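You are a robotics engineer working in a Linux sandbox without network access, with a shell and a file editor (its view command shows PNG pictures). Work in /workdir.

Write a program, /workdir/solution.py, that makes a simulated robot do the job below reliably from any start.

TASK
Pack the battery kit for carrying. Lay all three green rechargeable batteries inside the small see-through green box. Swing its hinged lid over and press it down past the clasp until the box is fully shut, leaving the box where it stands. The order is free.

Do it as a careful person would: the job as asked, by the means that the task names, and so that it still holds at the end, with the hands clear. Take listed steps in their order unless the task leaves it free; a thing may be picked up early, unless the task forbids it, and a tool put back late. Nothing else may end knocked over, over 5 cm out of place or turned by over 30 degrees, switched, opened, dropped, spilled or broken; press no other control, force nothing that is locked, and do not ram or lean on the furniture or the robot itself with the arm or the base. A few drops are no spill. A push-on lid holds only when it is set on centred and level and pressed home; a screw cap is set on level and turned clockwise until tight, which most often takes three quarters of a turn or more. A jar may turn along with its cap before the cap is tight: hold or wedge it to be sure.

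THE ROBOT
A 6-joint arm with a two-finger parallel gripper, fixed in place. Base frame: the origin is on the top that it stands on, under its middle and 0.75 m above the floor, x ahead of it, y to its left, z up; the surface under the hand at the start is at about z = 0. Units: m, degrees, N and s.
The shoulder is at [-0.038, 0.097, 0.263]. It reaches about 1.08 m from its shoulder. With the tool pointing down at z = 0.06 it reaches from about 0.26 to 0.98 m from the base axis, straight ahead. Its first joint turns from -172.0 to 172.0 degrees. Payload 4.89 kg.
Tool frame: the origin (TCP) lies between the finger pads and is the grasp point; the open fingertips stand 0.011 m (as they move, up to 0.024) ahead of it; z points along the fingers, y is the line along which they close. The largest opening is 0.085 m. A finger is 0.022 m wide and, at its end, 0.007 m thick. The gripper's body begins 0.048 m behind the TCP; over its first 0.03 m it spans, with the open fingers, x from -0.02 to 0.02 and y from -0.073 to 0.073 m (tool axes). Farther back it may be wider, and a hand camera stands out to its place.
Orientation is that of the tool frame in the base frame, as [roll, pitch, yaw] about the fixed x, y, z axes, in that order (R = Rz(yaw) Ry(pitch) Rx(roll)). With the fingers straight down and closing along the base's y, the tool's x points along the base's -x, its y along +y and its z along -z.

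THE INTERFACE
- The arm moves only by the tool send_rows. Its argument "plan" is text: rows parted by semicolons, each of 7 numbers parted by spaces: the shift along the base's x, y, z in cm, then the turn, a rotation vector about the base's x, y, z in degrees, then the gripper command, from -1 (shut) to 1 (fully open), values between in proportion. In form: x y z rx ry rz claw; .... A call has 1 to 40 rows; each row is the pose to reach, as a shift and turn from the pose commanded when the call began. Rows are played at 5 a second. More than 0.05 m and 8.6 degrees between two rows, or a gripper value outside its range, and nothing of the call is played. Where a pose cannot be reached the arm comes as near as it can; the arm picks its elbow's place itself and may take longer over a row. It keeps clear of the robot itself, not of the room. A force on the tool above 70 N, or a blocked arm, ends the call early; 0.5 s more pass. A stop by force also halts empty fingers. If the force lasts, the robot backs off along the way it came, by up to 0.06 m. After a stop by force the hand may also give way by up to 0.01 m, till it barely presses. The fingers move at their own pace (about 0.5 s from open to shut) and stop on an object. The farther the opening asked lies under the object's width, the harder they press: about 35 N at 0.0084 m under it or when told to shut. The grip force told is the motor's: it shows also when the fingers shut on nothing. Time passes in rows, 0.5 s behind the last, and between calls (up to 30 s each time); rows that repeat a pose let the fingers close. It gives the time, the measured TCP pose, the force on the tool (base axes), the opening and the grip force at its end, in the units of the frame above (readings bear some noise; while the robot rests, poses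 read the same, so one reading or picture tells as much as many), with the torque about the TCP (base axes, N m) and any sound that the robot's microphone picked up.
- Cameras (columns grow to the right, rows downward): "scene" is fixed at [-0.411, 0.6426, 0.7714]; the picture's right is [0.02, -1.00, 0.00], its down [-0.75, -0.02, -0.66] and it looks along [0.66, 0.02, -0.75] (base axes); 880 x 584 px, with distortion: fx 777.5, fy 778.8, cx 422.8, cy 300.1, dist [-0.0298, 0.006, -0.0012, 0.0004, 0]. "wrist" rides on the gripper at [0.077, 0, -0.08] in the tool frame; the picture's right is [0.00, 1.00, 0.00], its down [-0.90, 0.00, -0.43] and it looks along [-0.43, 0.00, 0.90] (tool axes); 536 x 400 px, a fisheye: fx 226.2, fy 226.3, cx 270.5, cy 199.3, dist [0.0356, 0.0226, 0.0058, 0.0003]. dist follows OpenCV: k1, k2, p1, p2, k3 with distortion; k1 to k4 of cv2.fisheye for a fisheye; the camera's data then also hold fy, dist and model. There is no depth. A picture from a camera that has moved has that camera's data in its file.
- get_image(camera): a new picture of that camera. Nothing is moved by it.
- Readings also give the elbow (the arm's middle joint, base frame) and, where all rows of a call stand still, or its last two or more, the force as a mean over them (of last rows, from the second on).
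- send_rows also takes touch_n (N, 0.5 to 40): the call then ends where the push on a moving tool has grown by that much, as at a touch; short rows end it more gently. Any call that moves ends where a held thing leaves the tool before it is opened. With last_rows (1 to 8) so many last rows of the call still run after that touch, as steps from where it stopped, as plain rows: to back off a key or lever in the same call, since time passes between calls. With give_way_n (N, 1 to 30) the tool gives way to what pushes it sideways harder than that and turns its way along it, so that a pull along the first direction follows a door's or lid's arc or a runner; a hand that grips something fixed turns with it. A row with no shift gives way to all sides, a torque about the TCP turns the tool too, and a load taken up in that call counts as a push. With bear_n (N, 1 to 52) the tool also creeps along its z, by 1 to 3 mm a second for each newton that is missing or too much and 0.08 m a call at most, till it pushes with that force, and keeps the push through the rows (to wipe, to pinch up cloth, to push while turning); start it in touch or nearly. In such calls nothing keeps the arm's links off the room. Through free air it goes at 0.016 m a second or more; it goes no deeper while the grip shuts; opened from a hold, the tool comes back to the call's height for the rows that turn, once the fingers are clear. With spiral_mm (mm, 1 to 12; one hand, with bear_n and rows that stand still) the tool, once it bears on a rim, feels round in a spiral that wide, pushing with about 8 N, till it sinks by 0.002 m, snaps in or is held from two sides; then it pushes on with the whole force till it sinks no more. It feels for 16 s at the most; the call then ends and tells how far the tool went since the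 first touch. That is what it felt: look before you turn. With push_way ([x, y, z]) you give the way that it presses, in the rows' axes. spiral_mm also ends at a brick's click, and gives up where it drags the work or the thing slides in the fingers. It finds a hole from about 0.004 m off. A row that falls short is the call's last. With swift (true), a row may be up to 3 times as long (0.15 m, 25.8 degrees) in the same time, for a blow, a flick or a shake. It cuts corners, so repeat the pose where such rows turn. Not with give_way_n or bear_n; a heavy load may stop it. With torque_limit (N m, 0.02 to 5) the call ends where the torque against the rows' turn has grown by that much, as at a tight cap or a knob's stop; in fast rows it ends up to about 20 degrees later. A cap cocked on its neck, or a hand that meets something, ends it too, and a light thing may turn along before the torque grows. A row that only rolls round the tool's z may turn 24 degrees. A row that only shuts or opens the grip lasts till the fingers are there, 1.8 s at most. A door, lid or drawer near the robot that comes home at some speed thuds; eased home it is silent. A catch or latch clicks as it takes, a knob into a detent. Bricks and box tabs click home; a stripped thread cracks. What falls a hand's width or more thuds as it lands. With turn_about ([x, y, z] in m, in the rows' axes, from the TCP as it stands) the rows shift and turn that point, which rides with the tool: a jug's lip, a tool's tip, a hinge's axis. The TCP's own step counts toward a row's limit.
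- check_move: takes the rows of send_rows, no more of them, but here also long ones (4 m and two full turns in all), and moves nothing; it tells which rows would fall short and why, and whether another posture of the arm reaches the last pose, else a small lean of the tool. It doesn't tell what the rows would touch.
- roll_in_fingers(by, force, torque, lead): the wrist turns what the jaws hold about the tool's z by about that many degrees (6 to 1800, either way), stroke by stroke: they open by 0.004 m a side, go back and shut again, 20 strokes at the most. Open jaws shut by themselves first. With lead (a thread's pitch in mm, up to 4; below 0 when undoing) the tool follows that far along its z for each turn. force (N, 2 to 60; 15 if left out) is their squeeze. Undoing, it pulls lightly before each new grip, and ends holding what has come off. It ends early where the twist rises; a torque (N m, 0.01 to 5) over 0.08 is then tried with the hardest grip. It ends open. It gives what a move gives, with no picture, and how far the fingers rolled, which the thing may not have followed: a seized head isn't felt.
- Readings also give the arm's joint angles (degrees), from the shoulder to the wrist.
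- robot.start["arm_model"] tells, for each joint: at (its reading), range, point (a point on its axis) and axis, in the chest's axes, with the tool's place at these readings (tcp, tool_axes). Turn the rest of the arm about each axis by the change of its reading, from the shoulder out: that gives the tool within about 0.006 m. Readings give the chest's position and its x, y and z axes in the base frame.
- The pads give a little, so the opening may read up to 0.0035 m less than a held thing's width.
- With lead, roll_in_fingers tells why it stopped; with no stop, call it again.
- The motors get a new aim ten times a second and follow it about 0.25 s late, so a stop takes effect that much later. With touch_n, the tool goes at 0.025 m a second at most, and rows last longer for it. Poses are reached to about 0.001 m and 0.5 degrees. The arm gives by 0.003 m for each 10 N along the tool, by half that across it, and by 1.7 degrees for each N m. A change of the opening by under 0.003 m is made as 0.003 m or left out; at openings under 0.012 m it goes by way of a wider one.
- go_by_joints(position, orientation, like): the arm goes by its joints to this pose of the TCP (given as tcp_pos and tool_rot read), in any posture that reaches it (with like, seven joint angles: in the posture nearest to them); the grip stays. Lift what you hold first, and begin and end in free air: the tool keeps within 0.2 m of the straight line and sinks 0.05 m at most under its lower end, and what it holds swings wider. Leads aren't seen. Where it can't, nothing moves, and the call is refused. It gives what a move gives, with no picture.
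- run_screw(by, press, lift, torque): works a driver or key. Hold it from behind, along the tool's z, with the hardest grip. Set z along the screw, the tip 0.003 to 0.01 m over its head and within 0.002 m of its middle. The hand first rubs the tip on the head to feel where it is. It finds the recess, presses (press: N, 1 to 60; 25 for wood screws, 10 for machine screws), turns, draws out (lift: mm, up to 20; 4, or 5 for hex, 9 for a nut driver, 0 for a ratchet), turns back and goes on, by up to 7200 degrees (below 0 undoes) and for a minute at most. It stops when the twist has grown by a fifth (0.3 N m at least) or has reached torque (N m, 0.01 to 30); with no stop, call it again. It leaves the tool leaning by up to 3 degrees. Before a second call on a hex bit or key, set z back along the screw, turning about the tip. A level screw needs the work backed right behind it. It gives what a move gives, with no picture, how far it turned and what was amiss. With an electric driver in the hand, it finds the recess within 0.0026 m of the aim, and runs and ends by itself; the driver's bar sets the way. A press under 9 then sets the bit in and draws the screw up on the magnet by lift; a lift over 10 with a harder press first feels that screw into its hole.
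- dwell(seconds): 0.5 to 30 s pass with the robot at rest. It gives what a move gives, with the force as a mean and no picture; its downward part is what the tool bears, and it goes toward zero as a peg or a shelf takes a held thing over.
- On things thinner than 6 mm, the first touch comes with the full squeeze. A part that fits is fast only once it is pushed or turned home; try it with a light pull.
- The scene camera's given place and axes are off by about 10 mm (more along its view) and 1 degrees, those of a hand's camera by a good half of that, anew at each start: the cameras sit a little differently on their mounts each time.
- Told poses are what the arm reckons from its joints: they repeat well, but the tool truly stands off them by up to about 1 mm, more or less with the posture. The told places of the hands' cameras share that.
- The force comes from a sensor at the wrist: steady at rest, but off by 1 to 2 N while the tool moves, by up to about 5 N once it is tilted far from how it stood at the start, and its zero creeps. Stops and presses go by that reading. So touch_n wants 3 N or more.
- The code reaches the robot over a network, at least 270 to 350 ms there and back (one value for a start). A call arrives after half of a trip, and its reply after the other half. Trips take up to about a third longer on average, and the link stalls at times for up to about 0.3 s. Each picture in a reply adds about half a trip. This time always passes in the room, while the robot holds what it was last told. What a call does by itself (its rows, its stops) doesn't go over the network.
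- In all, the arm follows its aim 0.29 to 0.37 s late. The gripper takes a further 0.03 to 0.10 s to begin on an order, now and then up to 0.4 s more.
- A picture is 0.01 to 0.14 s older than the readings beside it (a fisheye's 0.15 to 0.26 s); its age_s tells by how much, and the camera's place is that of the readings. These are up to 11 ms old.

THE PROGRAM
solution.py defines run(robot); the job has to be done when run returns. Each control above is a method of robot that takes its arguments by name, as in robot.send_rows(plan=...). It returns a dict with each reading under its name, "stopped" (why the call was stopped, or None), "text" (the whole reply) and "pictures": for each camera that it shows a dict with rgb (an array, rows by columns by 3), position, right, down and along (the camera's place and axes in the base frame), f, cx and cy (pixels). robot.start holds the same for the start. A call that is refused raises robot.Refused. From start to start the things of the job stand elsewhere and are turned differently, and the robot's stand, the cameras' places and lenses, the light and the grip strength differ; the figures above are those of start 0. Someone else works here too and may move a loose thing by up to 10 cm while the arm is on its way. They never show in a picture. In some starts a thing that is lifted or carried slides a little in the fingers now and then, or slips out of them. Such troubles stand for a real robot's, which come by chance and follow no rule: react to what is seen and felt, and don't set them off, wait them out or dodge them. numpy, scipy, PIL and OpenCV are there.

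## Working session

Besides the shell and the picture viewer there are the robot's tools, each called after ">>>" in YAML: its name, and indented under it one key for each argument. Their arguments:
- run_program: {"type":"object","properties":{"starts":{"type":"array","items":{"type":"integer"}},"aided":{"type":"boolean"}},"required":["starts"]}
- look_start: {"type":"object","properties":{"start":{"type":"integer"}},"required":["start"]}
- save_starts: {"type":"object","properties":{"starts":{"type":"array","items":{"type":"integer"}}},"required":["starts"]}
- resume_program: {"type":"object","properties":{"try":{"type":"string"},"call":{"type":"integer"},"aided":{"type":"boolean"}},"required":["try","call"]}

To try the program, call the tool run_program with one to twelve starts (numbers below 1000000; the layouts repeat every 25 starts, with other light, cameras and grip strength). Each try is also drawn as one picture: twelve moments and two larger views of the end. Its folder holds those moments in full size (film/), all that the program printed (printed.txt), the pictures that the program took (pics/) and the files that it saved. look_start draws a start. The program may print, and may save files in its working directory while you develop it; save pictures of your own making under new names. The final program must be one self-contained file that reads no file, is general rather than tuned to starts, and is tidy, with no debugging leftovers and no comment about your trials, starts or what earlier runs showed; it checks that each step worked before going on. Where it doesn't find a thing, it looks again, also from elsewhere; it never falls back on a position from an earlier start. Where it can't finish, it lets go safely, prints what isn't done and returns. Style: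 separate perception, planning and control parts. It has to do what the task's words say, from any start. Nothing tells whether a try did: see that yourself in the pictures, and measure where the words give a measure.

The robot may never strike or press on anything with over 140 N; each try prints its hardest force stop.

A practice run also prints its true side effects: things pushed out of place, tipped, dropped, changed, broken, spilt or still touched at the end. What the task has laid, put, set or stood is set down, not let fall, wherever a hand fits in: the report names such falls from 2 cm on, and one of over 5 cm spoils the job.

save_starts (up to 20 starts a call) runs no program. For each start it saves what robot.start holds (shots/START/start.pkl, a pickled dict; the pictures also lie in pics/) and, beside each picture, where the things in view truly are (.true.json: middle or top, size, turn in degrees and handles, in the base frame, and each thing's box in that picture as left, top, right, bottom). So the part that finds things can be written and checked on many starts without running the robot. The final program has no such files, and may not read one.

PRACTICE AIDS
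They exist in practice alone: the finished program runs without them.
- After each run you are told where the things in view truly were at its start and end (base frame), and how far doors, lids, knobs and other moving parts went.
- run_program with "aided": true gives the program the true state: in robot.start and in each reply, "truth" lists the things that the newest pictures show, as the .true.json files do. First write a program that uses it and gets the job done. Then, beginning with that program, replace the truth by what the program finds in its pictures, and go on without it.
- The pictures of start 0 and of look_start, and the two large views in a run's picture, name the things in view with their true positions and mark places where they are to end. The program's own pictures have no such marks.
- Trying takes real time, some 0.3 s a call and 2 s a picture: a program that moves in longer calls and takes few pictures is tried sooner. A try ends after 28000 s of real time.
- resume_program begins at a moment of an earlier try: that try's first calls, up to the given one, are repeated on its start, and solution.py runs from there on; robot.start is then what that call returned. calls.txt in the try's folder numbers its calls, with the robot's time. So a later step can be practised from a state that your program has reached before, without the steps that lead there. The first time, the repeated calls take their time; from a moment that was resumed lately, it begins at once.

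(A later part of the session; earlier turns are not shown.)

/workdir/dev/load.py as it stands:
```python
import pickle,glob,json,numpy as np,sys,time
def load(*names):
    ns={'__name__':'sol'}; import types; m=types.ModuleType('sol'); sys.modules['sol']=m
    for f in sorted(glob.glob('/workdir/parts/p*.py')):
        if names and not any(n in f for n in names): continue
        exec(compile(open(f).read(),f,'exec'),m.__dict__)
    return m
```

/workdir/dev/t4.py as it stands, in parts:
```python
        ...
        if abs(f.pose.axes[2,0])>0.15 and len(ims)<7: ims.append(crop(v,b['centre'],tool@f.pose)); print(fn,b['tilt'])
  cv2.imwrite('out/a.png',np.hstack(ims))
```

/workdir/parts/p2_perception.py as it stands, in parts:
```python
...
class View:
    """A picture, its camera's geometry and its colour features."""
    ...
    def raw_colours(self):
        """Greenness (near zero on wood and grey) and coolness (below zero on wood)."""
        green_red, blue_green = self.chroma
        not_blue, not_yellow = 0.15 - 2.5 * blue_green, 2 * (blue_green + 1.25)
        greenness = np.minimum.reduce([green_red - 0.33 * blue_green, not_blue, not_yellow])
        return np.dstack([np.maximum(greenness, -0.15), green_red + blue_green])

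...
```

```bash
        pose = next((pose for pose in poses if self.arm.kinematics.reaches(pose, pose.at_height(TRAVEL_HEIGHT))), poses[-1])
        self.arm.travel(pose.at_height(TRAVEL_HEIGHT))
        self.arm.move(pose.moved(0.04 * UP))
        self.arm.feel_to(pose.moved(-6 * MM * UP), 4, 3 * MM)
        self.leads.insert(0, spot)
        self.release(6 * MM)

    def lay_in_box(self):
        berth = plan_berth(self.box, self.inside)
        for view_is_near in (False, True):
            held = battery_in_hand(self.cameras.recent[-1], self.arm.pose, self.held)
            if berth is None or held is None:
                return self.set_aside()
            entry, rest = (carrying_pose(self.box.pose.world([0, place, BOX_FLOOR + BATTERY_RADIUS]),
                                         self.box_heading, held) for place in berth)
            room = clearance(entry, 2 * BATTERY_RADIUS + RELEASE_PLAY, obstacle_balls(self.box))
            if abs(swing_in_hand(held)) > 16 * DEG or room < 2 * MM:
                self.held = held
                return self.set_aside()
            if not view_is_near:
                self.arm.move(entry.backed_to(TRAVEL_HEIGHT - 0.01))
                self.arm.move(entry.backed_to(0.065))
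                self.check_box_in_place(self.cameras.wrist())
        self.arm.move(entry.backed_to(0.06))
        if self.arm.feel_to(entry.moved(3 * MM * UP), 5) and self.arm.pose.origin[2] > entry.origin[2] + 6 * MM:
            raise Setback("the battery met something on its way into the box")
        if berth[0] != berth[1]:
            self.arm.move(rest.moved(2 * MM * UP), 2 * MM)
        self.set_down(rest, RELEASE_PLAY)
        self.inside.append(Pose.level(self.box.pose.world([0, berth[1], 0]), self.box.pose.heading))

    def check_box_in_place(self, view):
        fit = refine([view], box_outline(self.box.lid_angle), self.box.pose, 3 * MM, BOX_HALF[1])
        if fit.quality < 0.4 or np.any(np.abs(self.box.pose.local(fit.pose.origin)[:2]) > [7 * MM, 4.5 * MM]):
            raise Setback("the box has been moved")

    def make_room(self):
        """Take out a battery that lies askew, or else push the batteries to the end walls."""
        for battery in self.inside:
            others = [other for other in self.inside if other is not battery]
            if not lies_across(self.box, battery) and plan_grasp(
                    battery, obstacle_balls(self.box, others), self.cameras.recent, self.arm.kinematics, self.blocked):
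                return self.pick_up(battery, others)
        height = BOX_FLOOR + fingertip(0) + 3 * MM
        way_in, *stops = (Pose.downward(self.box.pose.world([0, place, height]), self.box_heading)
                          for place in plan_sweep(self.box, self.inside))
        self.arm.set_opening(0)
        self.arm.move(way_in.at_height(self.arm.pose.origin[2]))
        self.arm.move(way_in.at_height(0.06))
        if self.arm.feel_to(way_in, 5) and self.arm.pose.origin[2] > height + 4 * MM:
            raise Setback("the fingers found no gap between the batteries")
        for stop in stops:
            self.arm.move(stop, 2 * MM)
        self.arm.rise()

    # ---- The lid ----

    def shut_lid(self):
        path = lid_path(self.box, self.box_heading)
        self.arm.set_opening(0)
        self.arm.move(path[0].at_height(self.arm.pose.origin[2]))
        self.arm.move(path[0], 0.015)
        self.arm.follow(path)
        shut = path[-1].at_height(BOX_RIM + LID_DEPTH + fingertip(0))
        self.box = replace(self.box, lid_angle=0.0)
        for force in (15, 25):
            touched = self.arm.feel_to(shut.moved(-0.01 * UP), force, 2 * MM)
            self.lid_shut = touched and abs(self.arm.pose.origin[2] - shut.origin[2]) < 2.2 * MM
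            self.arm.move(path[-1], 5 * MM)
            if self.lid_shut:
                return
        raise Setback("the lid did not go all the way down")

    # ---- Stopping short ----

    def stop_safely(self):
        """Lay down what is held and take the hand clear."""
        try:
            if self.held and self.arm.holding:
                self.set_aside()
            self.arm.rise()
        except (Setback, self.robot.Refused) as setback:
            print(f"The hand could not be taken clear: {setback}.")


def run(robot):
    packer = Packer(robot)
    try:
        packer.pack()
    except (CannotFinish, Setback, robot.Refused) as reason:
        packer.stop_safely()
        print(f"Not done: {reason}. {len(packer.inside)} of {BATTERY_COUNT} batteries lie in the box, "
              f"and its lid is {'shut' if packer.lid_shut else 'not shut'}.")
    else:
        print("Done: the three batteries lie in the box, and its lid is shut.")
EOF
cat > dev/trace.py <<'EOF'


# ---------------- dev only ----------------
import pickle as _pk, time as _time
_LOG = open("log.txt", "w")
def _log(*a): print(*a, file=_LOG, flush=True)
def _f(x):
    if isinstance(x, Pose): return f"P({x.origin[0]*1e3:.1f},{x.origin[1]*1e3:.1f},{x.origin[2]*1e3:.1f} h{np.degrees(x.heading):.0f} t{np.degrees(np.arccos(min(1,abs(x.axes[2,2])))):.0f})"
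    if isinstance(x, Box): return f"Box({_f(x.pose)} lid{np.degrees(x.lid_angle):.0f})"
    if isinstance(x, Grasp): return f"Grasp({_f(x.tool)} o{x.opening*1e3:.0f} c{x.cost:.2f})"
    if isinstance(x, (list, tuple)): return "[" + " ".join(map(_f, x)) + "]"
    if isinstance(x, (float, np.ndarray)): return str(np.round(np.multiply(x, 1e3), 1))
    return str(x)
def _wrapf(name):
    fn = globals()[name]
    def w(*a, **k):
        t = _time.process_time(); r = fn(*a, **k); _log(f"   {name} -> {_f(r)} ({_time.process_time()-t:.1f}s)"); return r
    globals()[name] = w
for _n in "find_box track_box find_batteries battery_in_hand plan_grasp plan_berth plan_sweep plan_resting_place calibrate_mount".split(): _wrapf(_n)
def _wrapm(name):
    fn = getattr(Packer, name)
    def w(self, *a, **k):
        _log(f"{name} t={self.arm.reading['t']}" + (" inside " + _f([self.box.pose.relative(b) for b in self.inside]) if name in ("lay_in_box", "shut_lid", "fetch_battery", "make_room") else ""))
        try: return fn(self, *a, **k)
        except Setback as e: _log(f"!! {name}: {e}"); raise
    setattr(Packer, name, w)
for _n in "inspect_box fetch_battery pick_up take set_aside lay_in_box make_room shut_lid recover survey".split(): _wrapm(_n)
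class _Tap:
    def __init__(s, robot): s.r = robot; s.start = robot.start; s.Refused = robot.Refused; s.n = 0; s.calls = 0; s.last = robot.start
    def send_rows(s, **k):
        r = s.last = s.r.send_rows(**k); s.calls += 1
        extra = [l for l in r["text"].splitlines() if l.startswith(("heard", "out of"))]
        if r["stopped"] or extra or "touch_n" in k: _log(f"      #{s.calls} rows t={r['t']} {_f(tool_pose(r))} F{r['contact_force']} w{r['gripper_width']} {(r['stopped'] or '')[:110]} {extra}")
        return r
    def dwell(s, **k): s.calls += 1; s.last = s.r.dwell(**k); return s.last
    def get_image(s, **k):
        r = s.r.get_image(**k); s.calls += 1
        _pk.dump(dict(r, last={a: b for a, b in s.last.items() if a not in ("pictures", "truth")}), open(f"{s.n:02d}_{k['camera']}.pkl", "wb"))
        _log(f"   #{s.calls} pic {s.n} {k['camera']} {_f(tool_pose(s.last))} w{s.last['gripper_width']}"); s.n += 1
        return r
_run = run
def run(robot): _run(_Tap(robot))
EOF
cat > build.sh <<'EOF'
#!/bin/bash
# usage: build.sh [dev files...]
cd /workdir; cat parts/p*.py "$@" > solution.py; python -c "import ast;ast.parse(open('solution.py').read())"; wc -l solution.py
EOF
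chmod +x build.sh; ./build.sh dev/trace.py
cat > dev/t_plan.py <<'EOF'
from load import *
S=load(); np.set_printoptions(precision=3,suppress=True)
for s in range(25):
    st=pickle.load(open(f'shots/{s}/start.pkl','rb')); T=json.load(open(f'shots/{s}/pics/000_scene.true.json'))['things']
    K=S.Kinematics(st); tb=[t for t in T if t['name']=='green box' and 'top' in t][0]
    box=S.Box(S.Pose.level([*tb['top'][:2],0],np.radians(tb['yaw']-90)))
    B=[S.Pose.level([*t['centre'][:2],0.00725],np.radians(t['yaw'])) for t in T if t['name']=='rechargeable battery']
    v=S.View(st['pictures']['scene']); t=time.time()
    line=f"{s:2d} cal{int(K.reaches(*S.calibration_poses(box.pose.origin)))} view{int(K.reaches(S.box_view_pose(box,box.pose.heading)))}"
    for b in B:
        g=S.plan_grasp(b,S.obstacle_balls(box,[o for o in B if o is not b]),[v],K)
        line+=f" | sv{int(K.reaches(S.survey_pose(b.origin)))}{int(K.reaches(S.survey_pose(b.origin,.87)))} "
        if g is None: line+='NONE'; continue
        h=g.tool.relative(b)
        line+=f"c{g.cost:.1f} o{g.opening*1e3:.0f} sw{np.degrees(S.swing_in_hand(h)):.0f} t{np.degrees(np.arccos(min(1,-g.tool.axes[2,2]))):.0f} x{h.origin[0]*1e3:.0f} z{h.origin[2]*1e3:.0f}"
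    print(line,f'{time.time()-t:.1f}s',flush=True)
EOF
python dev/t_plan.py
```

```text
1316 solution.py
 0 cal1 view1 | sv11 c0.0 o24 sw0 t0 x0 z18 | sv11 c0.1 o24 sw-0 t0 x0 z18 | sv11 c0.1 o24 sw-0 t0 x0 z18 0.1s
 1 cal1 view1 | sv11 c0.1 o24 sw-0 t0 x0 z18 | sv11 c0.1 o24 sw-0 t0 x0 z18 | sv11 c0.1 o24 sw0 t0 x4 z18 0.1s
 2 cal1 view1 | sv11 c3.7 o20 sw36 t36 x-1 z25 | sv11 c0.3 o24 sw-0 t0 x0 z18 | sv11 c0.4 o24 sw-0 t0 x0 z18 1.0s
 3 cal1 view1 | sv11 c0.6 o24 sw-0 t0 x0 z18 | sv11 c0.1 o24 sw0 t0 x0 z18 | sv11 c0.1 o24 sw0 t0 x0 z18 0.1s
 4 cal1 view1 | sv11 c2.4 o59 sw0 t0 x0 z15 | sv11 c0.6 o24 sw-0 t5 x-0 z20 | sv11 c4.2 o59 sw-0 t20 x5 z17 1.4s
 5 cal1 view1 | sv11 c0.1 o24 sw-0 t0 x0 z18 | sv11 c0.6 o24 sw-0 t0 x0 z18 | sv11 c0.6 o24 sw0 t0 x0 z18 0.2s
 6 cal1 view1 | sv11 c0.1 o24 sw-0 t0 x0 z18 | sv11 c0.1 o24 sw0 t0 x0 z18 | sv11 c0.1 o24 sw0 t0 x0 z18 0.1s
 7 cal1 view1 | sv11 c0.1 o24 sw0 t0 x0 z18 | sv11 c0.3 o24 sw0 t0 x0 z18 | sv11 c0.2 o24 sw0 t0 x0 z18 0.1s
 8 cal1 view1 | sv11 c0.1 o24 sw0 t0 x0 z18 | sv11 c0.2 o24 sw0 t0 x0 z18 | sv11 c5.0 o59 sw0 t44 x-7 z17 1.1s
 9 cal1 view1 | sv11 c0.1 o24 sw0 t0 x0 z18 | sv11 c0.4 o24 sw0 t0 x-4 z18 | sv11 c0.3 o24 sw-0 t0 x0 z18 0.1s
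10 cal1 view1 | sv11 c0.1 o24 sw0 t0 x0 z18 | sv11 c0.6 o24 sw-0 t0 x8 z18 | sv11 c0.8 o20 sw-0 t0 x0 z18 0.2s
11 cal1 view1 | sv11 c0.0 o24 sw0 t0 x0 z18 | sv11 c0.4 o24 sw0 t0 x0 z18 | sv11 c0.6 o24 sw-0 t5 x-0 z20 0.2s
12 cal1 view1 | sv11 c1.0 o24 sw-10 t10 x-5 z21 | sv11 c0.0 o24 sw-0 t0 x0 z18 | sv11 c0.1 o24 sw-0 t0 x0 z18 0.2s
13 cal1 view1 | sv11 c0.0 o24 sw0 t0 x0 z18 | sv11 c0.1 o24 sw0 t0 x0 z18 | sv11 c0.1 o24 sw0 t0 x0 z18 0.1s
14 cal1 view1 | sv11 c0.3 o24 sw-0 t0 x0 z18 | sv11 c0.0 o24 sw-0 t0 x0 z18 | sv11 c1.1 o24 sw0 t0 x0 z18 0.2s
15 cal1 view1 | sv11 c0.7 o24 sw0 t5 x0 z20 | sv11 c0.1 o24 sw-0 t0 x0 z18 | sv11 c1.2 o24 sw-0 t5 x4 z20 0.5s
16 cal1 view1 | sv11 c1.1 o24 sw-0 t0 x0 z18 | sv11 c0.1 o24 sw-0 t0 x0 z18 | sv11 c0.0 o24 sw0 t0 x0 z18 0.2s
17 cal1 view1 | sv11 c0.1 o24 sw-0 t0 x0 z18 | sv11 c0.0 o24 sw-0 t0 x0 z18 | sv11 c0.0 o24 sw0 t0 x0 z18 0.1s
18 cal1 view1 | sv11 c0.5 o24 sw-0 t0 x-4 z18 | sv11 c0.2 o24 sw-0 t0 x0 z18 | sv11 c0.2 o24 sw-0 t0 x0 z18 0.1s
19 cal1 view1 | sv11 c0.6 o24 sw0 t5 x0 z20 | sv11 c0.9 o24 sw0 t0 x4 z18 | sv11 c0.1 o24 sw-0 t0 x0 z18 0.2s
20 cal1 view1 | sv11 c0.3 o24 sw-0 t0 x0 z18 | sv11 c0.4 o24 sw0 t0 x0 z18 | sv11 c0.6 o24 sw0 t0 x0 z18 0.1s
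21 cal1 view1 | sv11 c0.2 o24 sw-0 t0 x0 z18 | sv11 c0.1 o24 sw-0 t0 x0 z18 | sv11 c0.0 o24 sw0 t0 x0 z18 0.1s
22 cal1 view1 | sv11 c1.2 o24 sw0 t0 x4 z18 | sv11 c0.6 o24 sw5 t5 x-1 z19 | sv11 c0.5 o24 sw-0 t0 x-4 z18 0.3s
23 cal1 view1 | sv11 c0.2 o24 sw0 t0 x0 z18 | sv11 c0.8 o24 sw-0 t0 x-4 z18 | sv11 c0.0 o24 sw-0 t0 x0 z18 0.2s
24 cal1 view1 | sv11 c0.2 o24 sw-0 t0 x0 z18 | sv11 c0.0 o24 sw-0 t0 x0 z18 | sv11 c0.0 o24 sw-0 t0 x0 z18 0.1s
```

>>> run_program:
  starts: [100,104,108]

```text
start 100: the program ran to its end; ended at 192 s after 93 calls; force stops 0; side effects: none; picture: runs/008_start100/film.png
truly, at the start (base frame, m): rechargeable battery middle [0.28, 0.678, 0.007], turned -91.0 degrees; green box top [0.114, 0.75, 0.002], turned 90.0 degrees; rechargeable battery middle [0.226, 0.591, 0.007], turned 77.0 degrees; rechargeable battery middle [-0.019, 0.899, 0.007], turned 23.0 degrees; green box lid middle [0.056, 0.75, 0.055], turned to 115.0 degrees (shut 0.0, open 115.0); artificial plant middle [0.283, 0.284, 0.031], turned -129.0 degrees; plush puppy middle [0.44, 0.281, 0.018]; striped plush pig middle [0.384, 0.149, 0.026]; tub lid middle [0.559, 0.405, 0.105], turned -90.0 degrees; plush flower middle [0.292, 0.151, 0.018]; light button middle [0.454, 0.168, 0.014], slid to -0.0 (shut 0.0, open 0.003); drive stick middle [0.412, 0.096, 0.037], turned to -0.0 degrees (shut 0.0, open 25.0); storage tub middle [0.559, 0.405, 0.052], turned -90.0 degrees; remote control middle [0.441, 0.129, 0.012], turned -136.0 degrees; clear pencil case lid middle [0.644, 0.185, 0.026], turned to -0.0 degrees (shut 0.0, open 115.0); front wheels middle [0.456, 0.003, 0.015], turned to 0.0 degrees (shut 0.0, open 360.0)
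truly, at the end (base frame, m): rechargeable battery middle [0.112, 0.793, 0.009], turned 1.0 degrees; green box top [0.115, 0.752, 0.002], turned 90.0 degrees; rechargeable battery middle [0.114, 0.733, 0.009], turned -180.0 degrees; rechargeable battery middle [0.114, 0.763, 0.009], turned 1.0 degrees; green box lid middle [0.118, 0.752, 0.028], turned to -0.0 degrees (shut 0.0, open 115.0); green box middle [0.115, 0.752, 0.011], turned 90.0 degrees; test button middle [0.264, 1.02, 0.021], slid to -0.0 (shut 0.0, open 0.003); battery tester middle [0.304, 1.02, 0.016], turned -90.0 degrees; tester needle middle [0.326, 1.029, 0.02], turned to 0.0 degrees (shut 0.0, open 85.0)
truly, parts that move: green box lid turns from 0 (shut) to 115 (open) degrees: 115 at the start, -0 to 115 on the way, -0 at the end; light button slides from 0 (shut) to 3 (open) mm: -0 at the start, -0 to -0 on the way, -0 at the end; drive stick turns from 0 (shut) to 25 (open) degrees: -0 at the start, -0 to -0 on the way, -0 at the end; clear pencil case lid turns from 0 (shut) to 115 (open) degrees: -0 at the start, -0 to -0 on the way, -0 at the end; front wheels turns from 0 (shut) to 360 (open) degrees: 0 at the start, 0 to 0 on the way, 0 at the end; test button slides from 0 (shut) to 3 (open) mm: -0 at the start, -0 to -0 on the way, -0 at the end; tester needle turns from 0 (shut) to 85 (open) degrees: 0 at the start, 0 to 0 on the way, 0 at the end
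Trying again: the battery slipped out of the fingers.
Done: the three batteries lie in the box, and its lid is shut.

start 104: the program ran to its end; ended at 307 s after 136 calls; force stops 0; side effects: none; picture: runs/008_start104/film.png
truly, at the start (base frame, m): rechargeable battery middle [0.808, 0.095, 0.007], turned -106.0 degrees; green box top [0.721, 0.15, 0.002], turned -180.0 degrees; rechargeable battery middle [0.847, 0.16, 0.007], turned -155.0 degrees; rechargeable battery middle [0.69, 0.06, 0.007], turned -22.0 degrees; green box lid middle [0.721, 0.092, 0.055], turned to 115.0 degrees (shut 0.0, open 115.0); green box middle [0.721, 0.15, 0.011], turned -180.0 degrees; test button middle [0.451, 0.3, 0.021], slid to -0.0 (shut 0.0, open 0.003); tester spring middle [0.426, 0.326, 0.025], slid to -0.0 (shut 0.0, open 0.003); battery tester middle [0.451, 0.34, 0.016], turned 0.0 degrees; screwdriver middle [0.308, 0.242, 0.008], turned 20.0 degrees
truly, at the end (base frame, m): rechargeable battery middle [0.661, 0.151, 0.009], turned -90.0 degrees; green box top [0.703, 0.151, 0.002], turned -180.0 degrees; rechargeable battery middle [0.675, 0.15, 0.009], turned 90.0 degrees; rechargeable battery middle [0.711, 0.151, 0.009], turned -90.0 degrees; green box lid middle [0.703, 0.154, 0.028], turned to -0.0 degrees (shut 0.0, open 115.0); green box middle [0.703, 0.151, 0.011], turned -180.0 degrees; test button middle [0.451, 0.3, 0.021], slid to -0.0 (shut 0.0, open 0.003); battery tester middle [0.451, 0.34, 0.016], turned 0.0 degrees
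truly, parts that move: green box lid turns from 0 (shut) to 115 (open) degrees: 115 at the start, -0 to 115 on the way, -0 at the end; test button slides from 0 (shut) to 3 (open) mm: -0 at the start, -0 to -0 on the way, -0 at the end; tester spring slides from 0 (shut) to 3 (open) mm: -0 at the start, -0 to -0 on the way, -0 at the end; tester needle turns from 0 (shut) to 85 (open) degrees: 0 at the start, 0 to 0 on the way, 0 at the end
Trying again: the battery slipped out of the fingers.
Done: the three batteries lie in the box, and its lid is shut.

start 108: the program ran to its end; ended at 15 s after 8 calls; force stops 0; side effects: none; picture: runs/008_start108/film.png
truly, at the start (base frame, m): rechargeable battery middle [0.799, 0.066, 0.007], turned -167.0 degrees; green box top [0.6, 0.103, 0.002], turned -180.0 degrees; rechargeable battery middle [0.463, 0.133, 0.007], turned 125.0 degrees; rechargeable battery middle [0.638, 0.036, 0.007], turned -171.0 degrees; green box lid middle [0.6, 0.045, 0.055], turned to 115.0 degrees (shut 0.0, open 115.0)
truly, at the end (base frame, m): rechargeable battery middle [0.799, 0.066, 0.007], turned -167.0 degrees; green box top [0.6, 0.103, 0.002], turned -180.0 degrees; rechargeable battery middle [0.463, 0.133, 0.007], turned 125.0 degrees; rechargeable battery middle [0.638, 0.036, 0.007], turned -171.0 degrees; green box lid middle [0.6, 0.045, 0.055], turned to 115.0 degrees (shut 0.0, open 115.0); green box middle [0.6, 0.103, 0.011], turned -180.0 degrees; test button middle [0.33, 0.253, 0.021], slid to -0.0 (shut 0.0, open 0.003); battery tester middle [0.33, 0.293, 0.016], turned 0.0 degrees; tester spring middle [0.305, 0.279, 0.025], slid to -0.0 (shut 0.0, open 0.003)
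truly, parts that move: green box lid turns from 0 (shut) to 115 (open) degrees: 115 at the start, 115 to 115 on the way, 115 at the end; test button slides from 0 (shut) to 3 (open) mm: -0 at the start, -0 to -0 on the way, -0 at the end; tester spring slides from 0 (shut) to 3 (open) mm: -0 at the start, -0 to -0 on the way, -0 at the end
Not done: the box is out of reach. 0 of 3 batteries lie in the box, and its lid is not shut.
```

```bash
cd /workdir; cut -c1-200 runs/008_start100/log.txt | head -70; echo ......; cut -c1-200 runs/008_start108/log.txt
```

```text
   find_box -> Box(P(134.1,732.4,0.0 h0 t0) lid115) (0.3s)
   find_batteries -> [P(305.3,661.7,7.2 h-87 t0) P(-2.8,882.3,7.2 h22 t0) P(251.5,573.7,7.2 h77 t0)] (0.2s)
   #2 pic 0 wrist P(137.0,751.9,249.7 h-101 t0) w0.0852
   #4 pic 1 wrist P(178.3,707.2,239.8 h-30 t0) w0.0852
   #6 pic 2 wrist P(136.8,751.8,150.1 h-100 t0) w0.0852
   #8 pic 3 wrist P(104.9,728.0,180.0 h-170 t0) w0.0852
   calibrate_mount -> [-2.6  4.3 14.  -2.8 -5.3  0.7] (1.1s)
   find_box -> Box(P(114.0,749.1,0.0 h0 t0) lid115) (0.2s)
inspect_box t=15.6
   #11 pic 4 wrist P(27.2,749.5,149.7 h0 t0) w0.0852
   track_box -> Box(P(113.9,750.0,0.0 h0 t0) lid115) (0.0s)
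   find_batteries -> [P(-19.4,898.6,7.2 h23 t0)] (0.4s)
   plan_berth -> [18.0 18.0] (0.0s)
fetch_battery t=24.1 inside []
survey t=24.1
   #13 pic 5 wrist P(277.3,600.8,169.7 h-115 t15) w0.0852
   find_batteries -> [P(226.3,589.9,7.2 h77 t0) P(279.3,675.9,7.2 h-90 t0) P(-21.9,898.5,7.2 h34 t0)] (0.2s)
pick_up t=29.8
   plan_grasp -> Grasp(P(279.3,675.9,25.5 h-90 t0) o24 c0.01) (0.0s)
   #15 pic 6 wrist P(278.5,675.7,160.1 h-89 t0) w0.0852
   find_batteries -> [P(280.1,677.1,7.2 h-91 t0) P(226.7,590.7,7.2 h77 t0)] (0.1s)
   plan_grasp -> Grasp(P(280.1,677.1,25.5 h-91 t0) o24 c0.01) (0.0s)
take t=32.9
      #19 rows t=42.3 P(279.6,677.0,24.9 h-91 t0) F[0.3, 0.3, 0.0] w0.0244  []
inspect_box t=47.0
   #23 pic 7 wrist P(26.4,749.9,150.3 h0 t0) w0.014
   track_box -> Box(P(113.5,750.0,0.0 h0 t0) lid115) (0.0s)
   find_batteries -> [P(-19.6,898.6,7.2 h24 t0)] (0.2s)
lay_in_box t=50.8 inside []
   plan_berth -> [18.0 18.0] (0.0s)
   battery_in_hand -> P(0.4,-0.6,17.7 h-0 t2) (0.0s)
   #26 pic 8 wrist P(115.6,767.7,64.3 h0 t2) w0.0137
   battery_in_hand -> P(-0.1,-0.6,17.8 h-0 t2) (0.0s)
      #28 rows t=59.7 P(114.9,767.2,29.7 h0 t3) F[-0.6, 0.5, -0.2] w0.0137  []
      #29 rows t=61.3 P(113.5,767.4,27.9 h0 t2) F[-0.7, 0.5, 0.4] w0.0137 stopped in row 4: the force on the tool changed by as much as was asked; the commanded pose now lies on the ro []
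inspect_box t=65.8
   #33 pic 9 wrist P(26.9,749.6,149.8 h0 t0) w0.0175
   track_box -> Box(P(113.7,750.4,0.0 h0 t0) lid115) (0.0s)
   find_batteries -> [P(-19.4,898.7,7.2 h23 t0) P(112.2,767.3,9.3 h1 t0)] (0.4s)
   plan_berth -> [-16.5 11.0] (0.0s)
fetch_battery t=67.5 inside [P(-1.3,16.9,9.2 h0 t0)]
survey t=67.5
   #35 pic 10 wrist P(-2.9,815.2,170.4 h-90 t15) w0.0175
   find_batteries -> [P(-19.3,898.8,7.2 h24 t0) P(112.3,767.4,9.3 h2 t0)] (1.2s)
pick_up t=72.6
   plan_grasp -> Grasp(P(-19.3,898.8,25.5 h24 t0) o24 c0.35) (0.0s)
   #37 pic 11 wrist P(-19.1,898.7,159.9 h25 t0) w0.0175
   find_batteries -> [P(112.0,766.6,9.3 h-1 t0) P(-18.6,899.0,7.2 h22 t0)] (0.4s)
   plan_grasp -> Grasp(P(-18.6,899.0,25.5 h22 t0) o24 c0.25) (0.0s)
take t=79.1
      #41 rows t=88.5 P(-18.3,898.8,26.1 h22 t0) F[-0.4, 0.1, 0.0] w0.0244  []
inspect_box t=93.2
   #45 pic 12 wrist P(26.9,749.7,150.2 h1 t0) w0.014
   track_box -> Box(P(113.5,750.2,0.0 h0 t0) lid115) (0.0s)
   find_batteries -> [P(112.0,767.4,9.3 h1 t0)] (0.2s)
lay_in_box t=95.2 inside [P(-1.4,17.2,9.2 h1 t0)]
   plan_berth -> [-16.5 11.0] (0.0s)
   battery_in_hand -> P(-0.7,-0.2,19.0 h-0 t2) (0.0s)
   #48 pic 13 wrist P(116.4,733.8,64.4 h1 t2) w0.0137
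   battery_in_hand -> P(0.3,-0.2,18.9 h-0 t2) (0.0s)
      #50 rows t=103.9 P(113.8,733.1,31.0 h0 t2) F[0.1, 0.3, 0.0] w0.0137  []
      #52 rows t=109.4 P(113.8,761.7,28.2 h1 t2) F[-0.5, 0.1, 0.5] w0.0137 stopped in row 4: the force on the tool changed by as much as was asked; the commanded pose now lies on the ro []
inspect_box t=113.8
   #56 pic 14 wrist P(27.1,749.6,149.9 h1 t0) w0.0175
   track_box -> Box(P(113.5,751.1,0.0 h0 t0) lid115) (0.0s)
   find_batteries -> [P(111.6,791.9,9.3 h0 t0) P(113.1,762.0,9.3 h1 t0)] (0.2s)
   plan_berth -> [-19.5 -19.5] (0.0s)
fetch_battery t=115.5 inside [P(-1.6,40.8,9.2 h-0 t0) P(-0.3,10.8,9.2 h0 t0)]
survey t=115.5
   #58 pic 15 wrist P(223.7,512.0,170.0 h-114 t15) w0.0175
......
   find_box -> Box(P(606.7,87.7,0.0 h91 t0) lid115) (0.2s)
   find_batteries -> [P(804.7,51.1,7.2 h-169 t0) P(472.8,116.6,7.2 h125 t0) P(645.6,20.4,7.2 h-172 t0)] (0.5s)
   #2 pic 0 wrist P(625.7,91.0,249.9 h-172 t0) w0.0851
   #4 pic 1 wrist P(597.1,38.4,240.3 h-102 t0) w0.0851
   #6 pic 2 wrist P(626.5,90.8,150.0 h-172 t0) w0.0851
   #8 pic 3 wrist P(592.2,113.4,179.6 h119 t0) w0.0851
   calibrate_mount -> [ 0.3 -0.1 -7.9 -0.2  4.8 -6.6] (1.2s)
   find_box -> Box(P(1089.4,295.6,0.0 h25 t0) lid115) (0.2s)
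inspect_box t=14.8
```

```bash
cd /workdir; grep -vE "pic |track_box|^inspect|survey" runs/008_start104/log.txt | cut -c1-210 | tail -n +8
```

```text
   find_batteries -> [P(844.7,161.0,7.2 h-155 t0) P(687.5,61.3,7.2 h-22 t0) P(806.6,95.9,7.2 h-104 t0)] (1.5s)
pick_up t=25.9
   plan_grasp -> Grasp(P(806.6,95.9,22.6 h166 t0) o59 c2.01) (0.4s)
   find_batteries -> [P(806.6,97.1,7.2 h-104 t0) P(845.8,161.2,7.2 h-156 t0) P(688.4,60.4,7.2 h-24 t0)] (1.2s)
   plan_grasp -> Grasp(P(806.6,97.1,22.6 h166 t0) o59 c2.01) (0.4s)
take t=30.6
      #18 rows t=41.8 P(806.9,97.1,23.1 h166 t0) F[-0.8, -0.2, 0.4] w0.0592  []
set_aside t=46.7
   plan_resting_place -> [807.    7.8   7.2] (0.0s)
      #23 rows t=54.8 P(807.5,7.2,23.7 h166 t0) F[-0.6, 0.0, 1.7] w0.0504 stopped in row 17: the force on the tool changed by as much as was asked; the commanded pose now lies on the r []
   find_batteries -> [P(846.1,162.3,7.2 h-155 t0)] (1.1s)
   plan_berth -> [18.0 18.0] (0.0s)
fetch_battery t=63.2 inside []
   find_batteries -> [P(807.2,8.1,7.2 h-105 t0) P(688.2,61.3,7.2 h-22 t0) P(844.9,161.4,7.2 h-157 t0)] (0.9s)
pick_up t=69.1
   plan_grasp -> Grasp(P(807.2,8.1,25.5 h75 t0) o24 c0.33) (0.0s)
   find_batteries -> [P(807.5,8.9,7.2 h-106 t0) P(689.4,61.6,7.2 h-22 t0)] (1.5s)
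   plan_grasp -> Grasp(P(807.5,8.9,25.5 h74 t0) o24 c0.29) (0.0s)
take t=75.2
      #35 rows t=86.2 P(808.1,8.9,25.6 h74 t0) F[-0.6, 0.0, 0.4] w0.0241  []
   find_batteries -> [P(846.3,162.3,7.2 h-156 t0)] (1.0s)
lay_in_box t=93.0 inside []
   plan_berth -> [18.0 18.0] (0.0s)
   battery_in_hand -> P(-1.3,-0.5,18.3 h-180 t0) (0.0s)
   battery_in_hand -> P(-0.8,-0.5,18.4 h-180 t2) (0.0s)
      #44 rows t=102.7 P(702.3,153.3,30.7 h90 t2) F[-1.2, -0.1, 0.3] w0.014  []
      #45 rows t=104.3 P(702.6,153.4,28.1 h90 t2) F[-0.5, 0.2, 1.1] w0.014 stopped in row 4: the force on the tool changed by as much as was asked; the commanded pose now lies on the ro []
   find_batteries -> [P(846.4,162.2,7.2 h-156 t0) P(701.9,152.2,9.3 h-90 t0)] (1.0s)
   plan_berth -> [-15.5 11.0] (0.0s)
fetch_battery t=110.8 inside [P(0.5,17.9,9.3 h180 t0)]
   find_batteries -> [P(844.6,161.1,7.2 h-155 t0) P(701.0,151.5,9.3 h-90 t0) P(688.0,60.7,7.2 h-22 t0)] (0.7s)
pick_up t=116.8
   plan_grasp -> Grasp(P(844.6,161.1,25.5 h-155 t0) o24 c0.10) (0.0s)
   find_batteries -> [P(845.3,161.0,7.2 h-156 t0) P(701.2,151.4,9.3 h-90 t0)] (1.2s)
   plan_grasp -> Grasp(P(845.3,161.0,25.5 h-156 t0) o24 c0.10) (0.0s)
take t=120.1
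      #57 rows t=130.9 P(845.8,161.0,25.6 h-156 t0) F[-0.8, 0.2, 0.2] w0.0245  []
   find_batteries -> [P(701.8,152.0,9.3 h-90 t0)] (1.0s)
lay_in_box t=140.2 inside [P(0.2,17.8,9.3 h-180 t0)]
   plan_berth -> [-15.5 11.0] (0.0s)
   battery_in_hand -> P(1.9,0.1,18.3 h-0 t2) (0.0s)
   battery_in_hand -> P(1.4,0.2,18.3 h-0 t2) (0.0s)
      #66 rows t=150.2 P(734.5,151.4,30.8 h90 t2) F[-0.2, 0.1, 0.5] w0.014  []
      #68 rows t=155.7 P(709.2,150.9,28.3 h90 t2) F[0.1, 0.0, 1.1] w0.014 stopped in row 3: the force on the tool changed by as much as was asked; the commanded pose now lies on the ro []
   find_batteries -> [P(673.5,152.6,9.3 h-87 t0) P(708.2,152.1,9.3 h91 t0)] (1.3s)
   find_batteries -> [P(675.3,152.8,9.3 h-89 t0) P(708.7,151.7,9.3 h90 t0) P(689.0,61.5,7.2 h-22 t0)] (0.7s)
   plan_berth -> [-19.5 -19.5] (0.0s)
fetch_battery t=165.5 inside [P(0.6,46.4,9.3 h-177 t0) P(0.3,11.8,9.3 h1 t0)]
   find_batteries -> [P(708.3,150.6,9.3 h87 t0) P(687.2,61.3,7.2 h-21 t0) P(679.2,152.0,9.3 h-89 t0)] (0.6s)
pick_up t=171.0
   plan_grasp -> Grasp(P(686.9,60.4,25.1 h-111 t20) o59 c4.23) (0.8s)
   find_batteries -> [P(688.5,60.8,7.2 h-21 t0)] (0.8s)
   plan_grasp -> Grasp(P(688.2,60.0,25.1 h-111 t20) o59 c4.18) (0.7s)
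take t=176.2
      #82 rows t=187.5 P(688.6,60.0,24.7 h-111 t20) F[0.3, 0.3, 1.1] w0.0588  []
set_aside t=192.3
   plan_resting_place -> [671.6 -15.2   7.2] (0.0s)
      #87 rows t=200.4 P(674.8,-10.9,24.2 h-111 t0) F[-0.6, 0.0, 1.5] w0.0504 stopped in row 16: the force on the tool changed by as much as was asked; the commanded pose now lies on the r []
   find_batteries -> [P(678.8,152.3,9.3 h-90 t0) P(708.7,151.9,9.3 h90 t0)] (0.9s)
   plan_berth -> [-19.5 -19.5] (0.0s)
fetch_battery t=212.0 inside [P(0.5,41.4,9.2 h180 t0) P(0.1,11.4,9.2 h-0 t0)]
   find_batteries -> [P(708.9,151.7,9.3 h87 t0) P(670.8,-14.5,7.2 h-21 t0) P(681.9,154.7,7.2 h-86 t0)] (0.5s)
pick_up t=217.5
   plan_grasp -> Grasp(P(670.8,-14.5,25.5 h159 t0) o24 c0.06) (0.0s)
   find_batteries -> [P(709.7,151.7,9.3 h89 t0) P(671.6,-15.0,7.2 h-21 t0) P(678.3,152.7,9.3 h-86 t0) P(760.2,119.6,7.2 h3 t0)] (0.7s)
   plan_grasp -> Grasp(P(671.6,-15.0,25.5 h159 t0) o24 c0.01) (0.0s)
take t=220.8
      #100 rows t=231.1 P(671.4,-15.4,25.4 h158 t0) F[-0.8, 0.2, 0.3] w0.0241  []
   find_batteries -> [P(673.2,152.5,7.2 h-87 t0) P(712.0,151.9,9.3 h91 t0)] (1.3s)
   find_batteries -> [P(675.4,152.3,9.3 h-88 t0) P(709.0,151.8,9.3 h90 t0)] (0.6s)
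   find_batteries -> [P(678.3,152.2,9.3 h-90 t0) P(709.1,151.9,9.3 h94 t0)] (1.5s)
lay_in_box t=245.7 inside [P(0.1,7.9,9.2 h1 t0)]
   plan_berth -> [-19.5 11.0] (0.0s)
   battery_in_hand -> P(0.5,0.4,18.1 h180 t2) (0.0s)
   battery_in_hand -> P(-0.0,0.4,18.2 h180 t0) (0.0s)
      #113 rows t=256.2 P(739.0,152.0,30.5 h90 t0) F[-0.9, -0.1, -0.1] w0.014  []
      #115 rows t=262.2 P(708.6,152.0,27.1 h90 t1) F[-0.2, 0.0, 1.0] w0.014 stopped in row 3: the force on the tool changed by as much as was asked; the commanded pose now lies on the ro []
   find_box -> Box(P(701.8,152.2,0.0 h90 t0) lid115) (0.1s)
   find_batteries -> [P(710.5,152.7,9.3 h-93 t0) P(673.3,151.4,9.3 h94 t0) P(655.1,152.3,9.3 h-88 t0)] (1.0s)
shut_lid t=271.2 inside [P(0.6,-8.9,9.2 h177 t0) P(-0.4,28.2,9.2 h4 t0) P(0.6,46.5,9.2 h-179 t0)]
!! shut_lid: the battery slipped out of the fingers
recover t=274.7
   find_batteries -> [P(710.5,152.7,9.3 h-93 t0) P(673.2,151.6,9.3 h93 t0) P(654.9,152.6,9.3 h-88 t0)] (0.9s)
shut_lid t=280.1 inside [P(0.5,-8.9,9.2 h177 t0) P(-0.3,28.3,9.2 h3 t0) P(0.7,46.7,9.2 h-178 t0)]
      #132 rows t=300.5 P(701.4,167.9,53.1 h90 t0) F[-0.4, 0.2, 1.7] w0.0 stopped in row 14: the force on the tool changed by as much as was asked; the commanded pose now lies on the r ['heard: thud']
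```

```bash
cd /workdir; grep -n "pic " runs/008_start104/log.txt | sed -n 17,40p | cut -c1-90 | head -20; cat > dev/v.py <<'EOF'
# usage: v.py run n1 n2 ... : gamma-lifted wrist pictures over their greenness
from load import *
import cv2
S=load('p0','p1','p2'); ims=[]
for a in sys.argv[1:]:
    run,n=a.split(':'); f=glob.glob(f'runs/*{run}/{int(n):02d}_*.pkl')[-1]
    p=list(pickle.load(open(f,'rb'))['pictures'].values())[0]; v=S.View(p)
    rgb=np.clip(255*(v.rgb[:,:,::-1]/255.)**.75,0,255).astype(np.uint8); g=cv2.cvtColor(np.clip((v.raw_colours[...,0]+.1)/.8*255,0,255).astype(np.uint8),cv2.COLOR_GRAY2BGR)
    ims.append(np.vstack([cv2.resize(x,(536,400))[:300] for x in (rgb,g)])); cv2.putText(ims[-1],a,(5,15),0,.5,(0,255,255))
cv2.imwrite('out/a.png',np.hstack(ims))
EOF
python dev/v.py 008_start104:18 008_start104:26 008_start108:3
```

```text
78:   #64 pic 16 wrist P(735.0,151.9,65.1 h90 t2) w0.014
83:   #72 pic 17 wrist P(719.8,64.5,150.2 h90 t0) w0.0175
86:   #74 pic 18 wrist P(675.0,65.2,150.1 h90 t0) w0.0175
92:   #76 pic 19 wrist P(622.5,60.6,169.8 h-174 t15) w0.0175
96:   #78 pic 20 wrist P(669.6,14.7,159.9 h-111 t20) w0.0175
105:   #92 pic 21 wrist P(719.6,64.8,149.7 h90 t0) w0.056
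111:   #94 pic 22 wrist P(605.1,-13.8,170.7 h179 t15) w0.056
115:   #96 pic 23 wrist P(670.4,-14.6,159.8 h160 t0) w0.056
121:   #104 pic 24 wrist P(720.7,65.2,149.7 h90 t0) w0.014
124:   #106 pic 25 wrist P(675.2,64.1,150.6 h90 t0) w0.014
127:   #108 pic 26 wrist P(764.7,65.2,149.6 h90 t0) w0.014
133:   #111 pic 27 wrist P(739.5,153.6,65.1 h90 t2) w0.014
138:   #119 pic 28 wrist P(720.5,64.9,150.3 h90 t0) w0.0175
141:   #121 pic 29 wrist P(702.1,65.5,150.1 h91 t0) w0.0175
148:   #126 pic 30 wrist P(702.3,64.0,149.9 h91 t0) w0.0
154:   #136 pic 31 wrist P(702.1,65.0,150.0 h90 t0) w0.0
```

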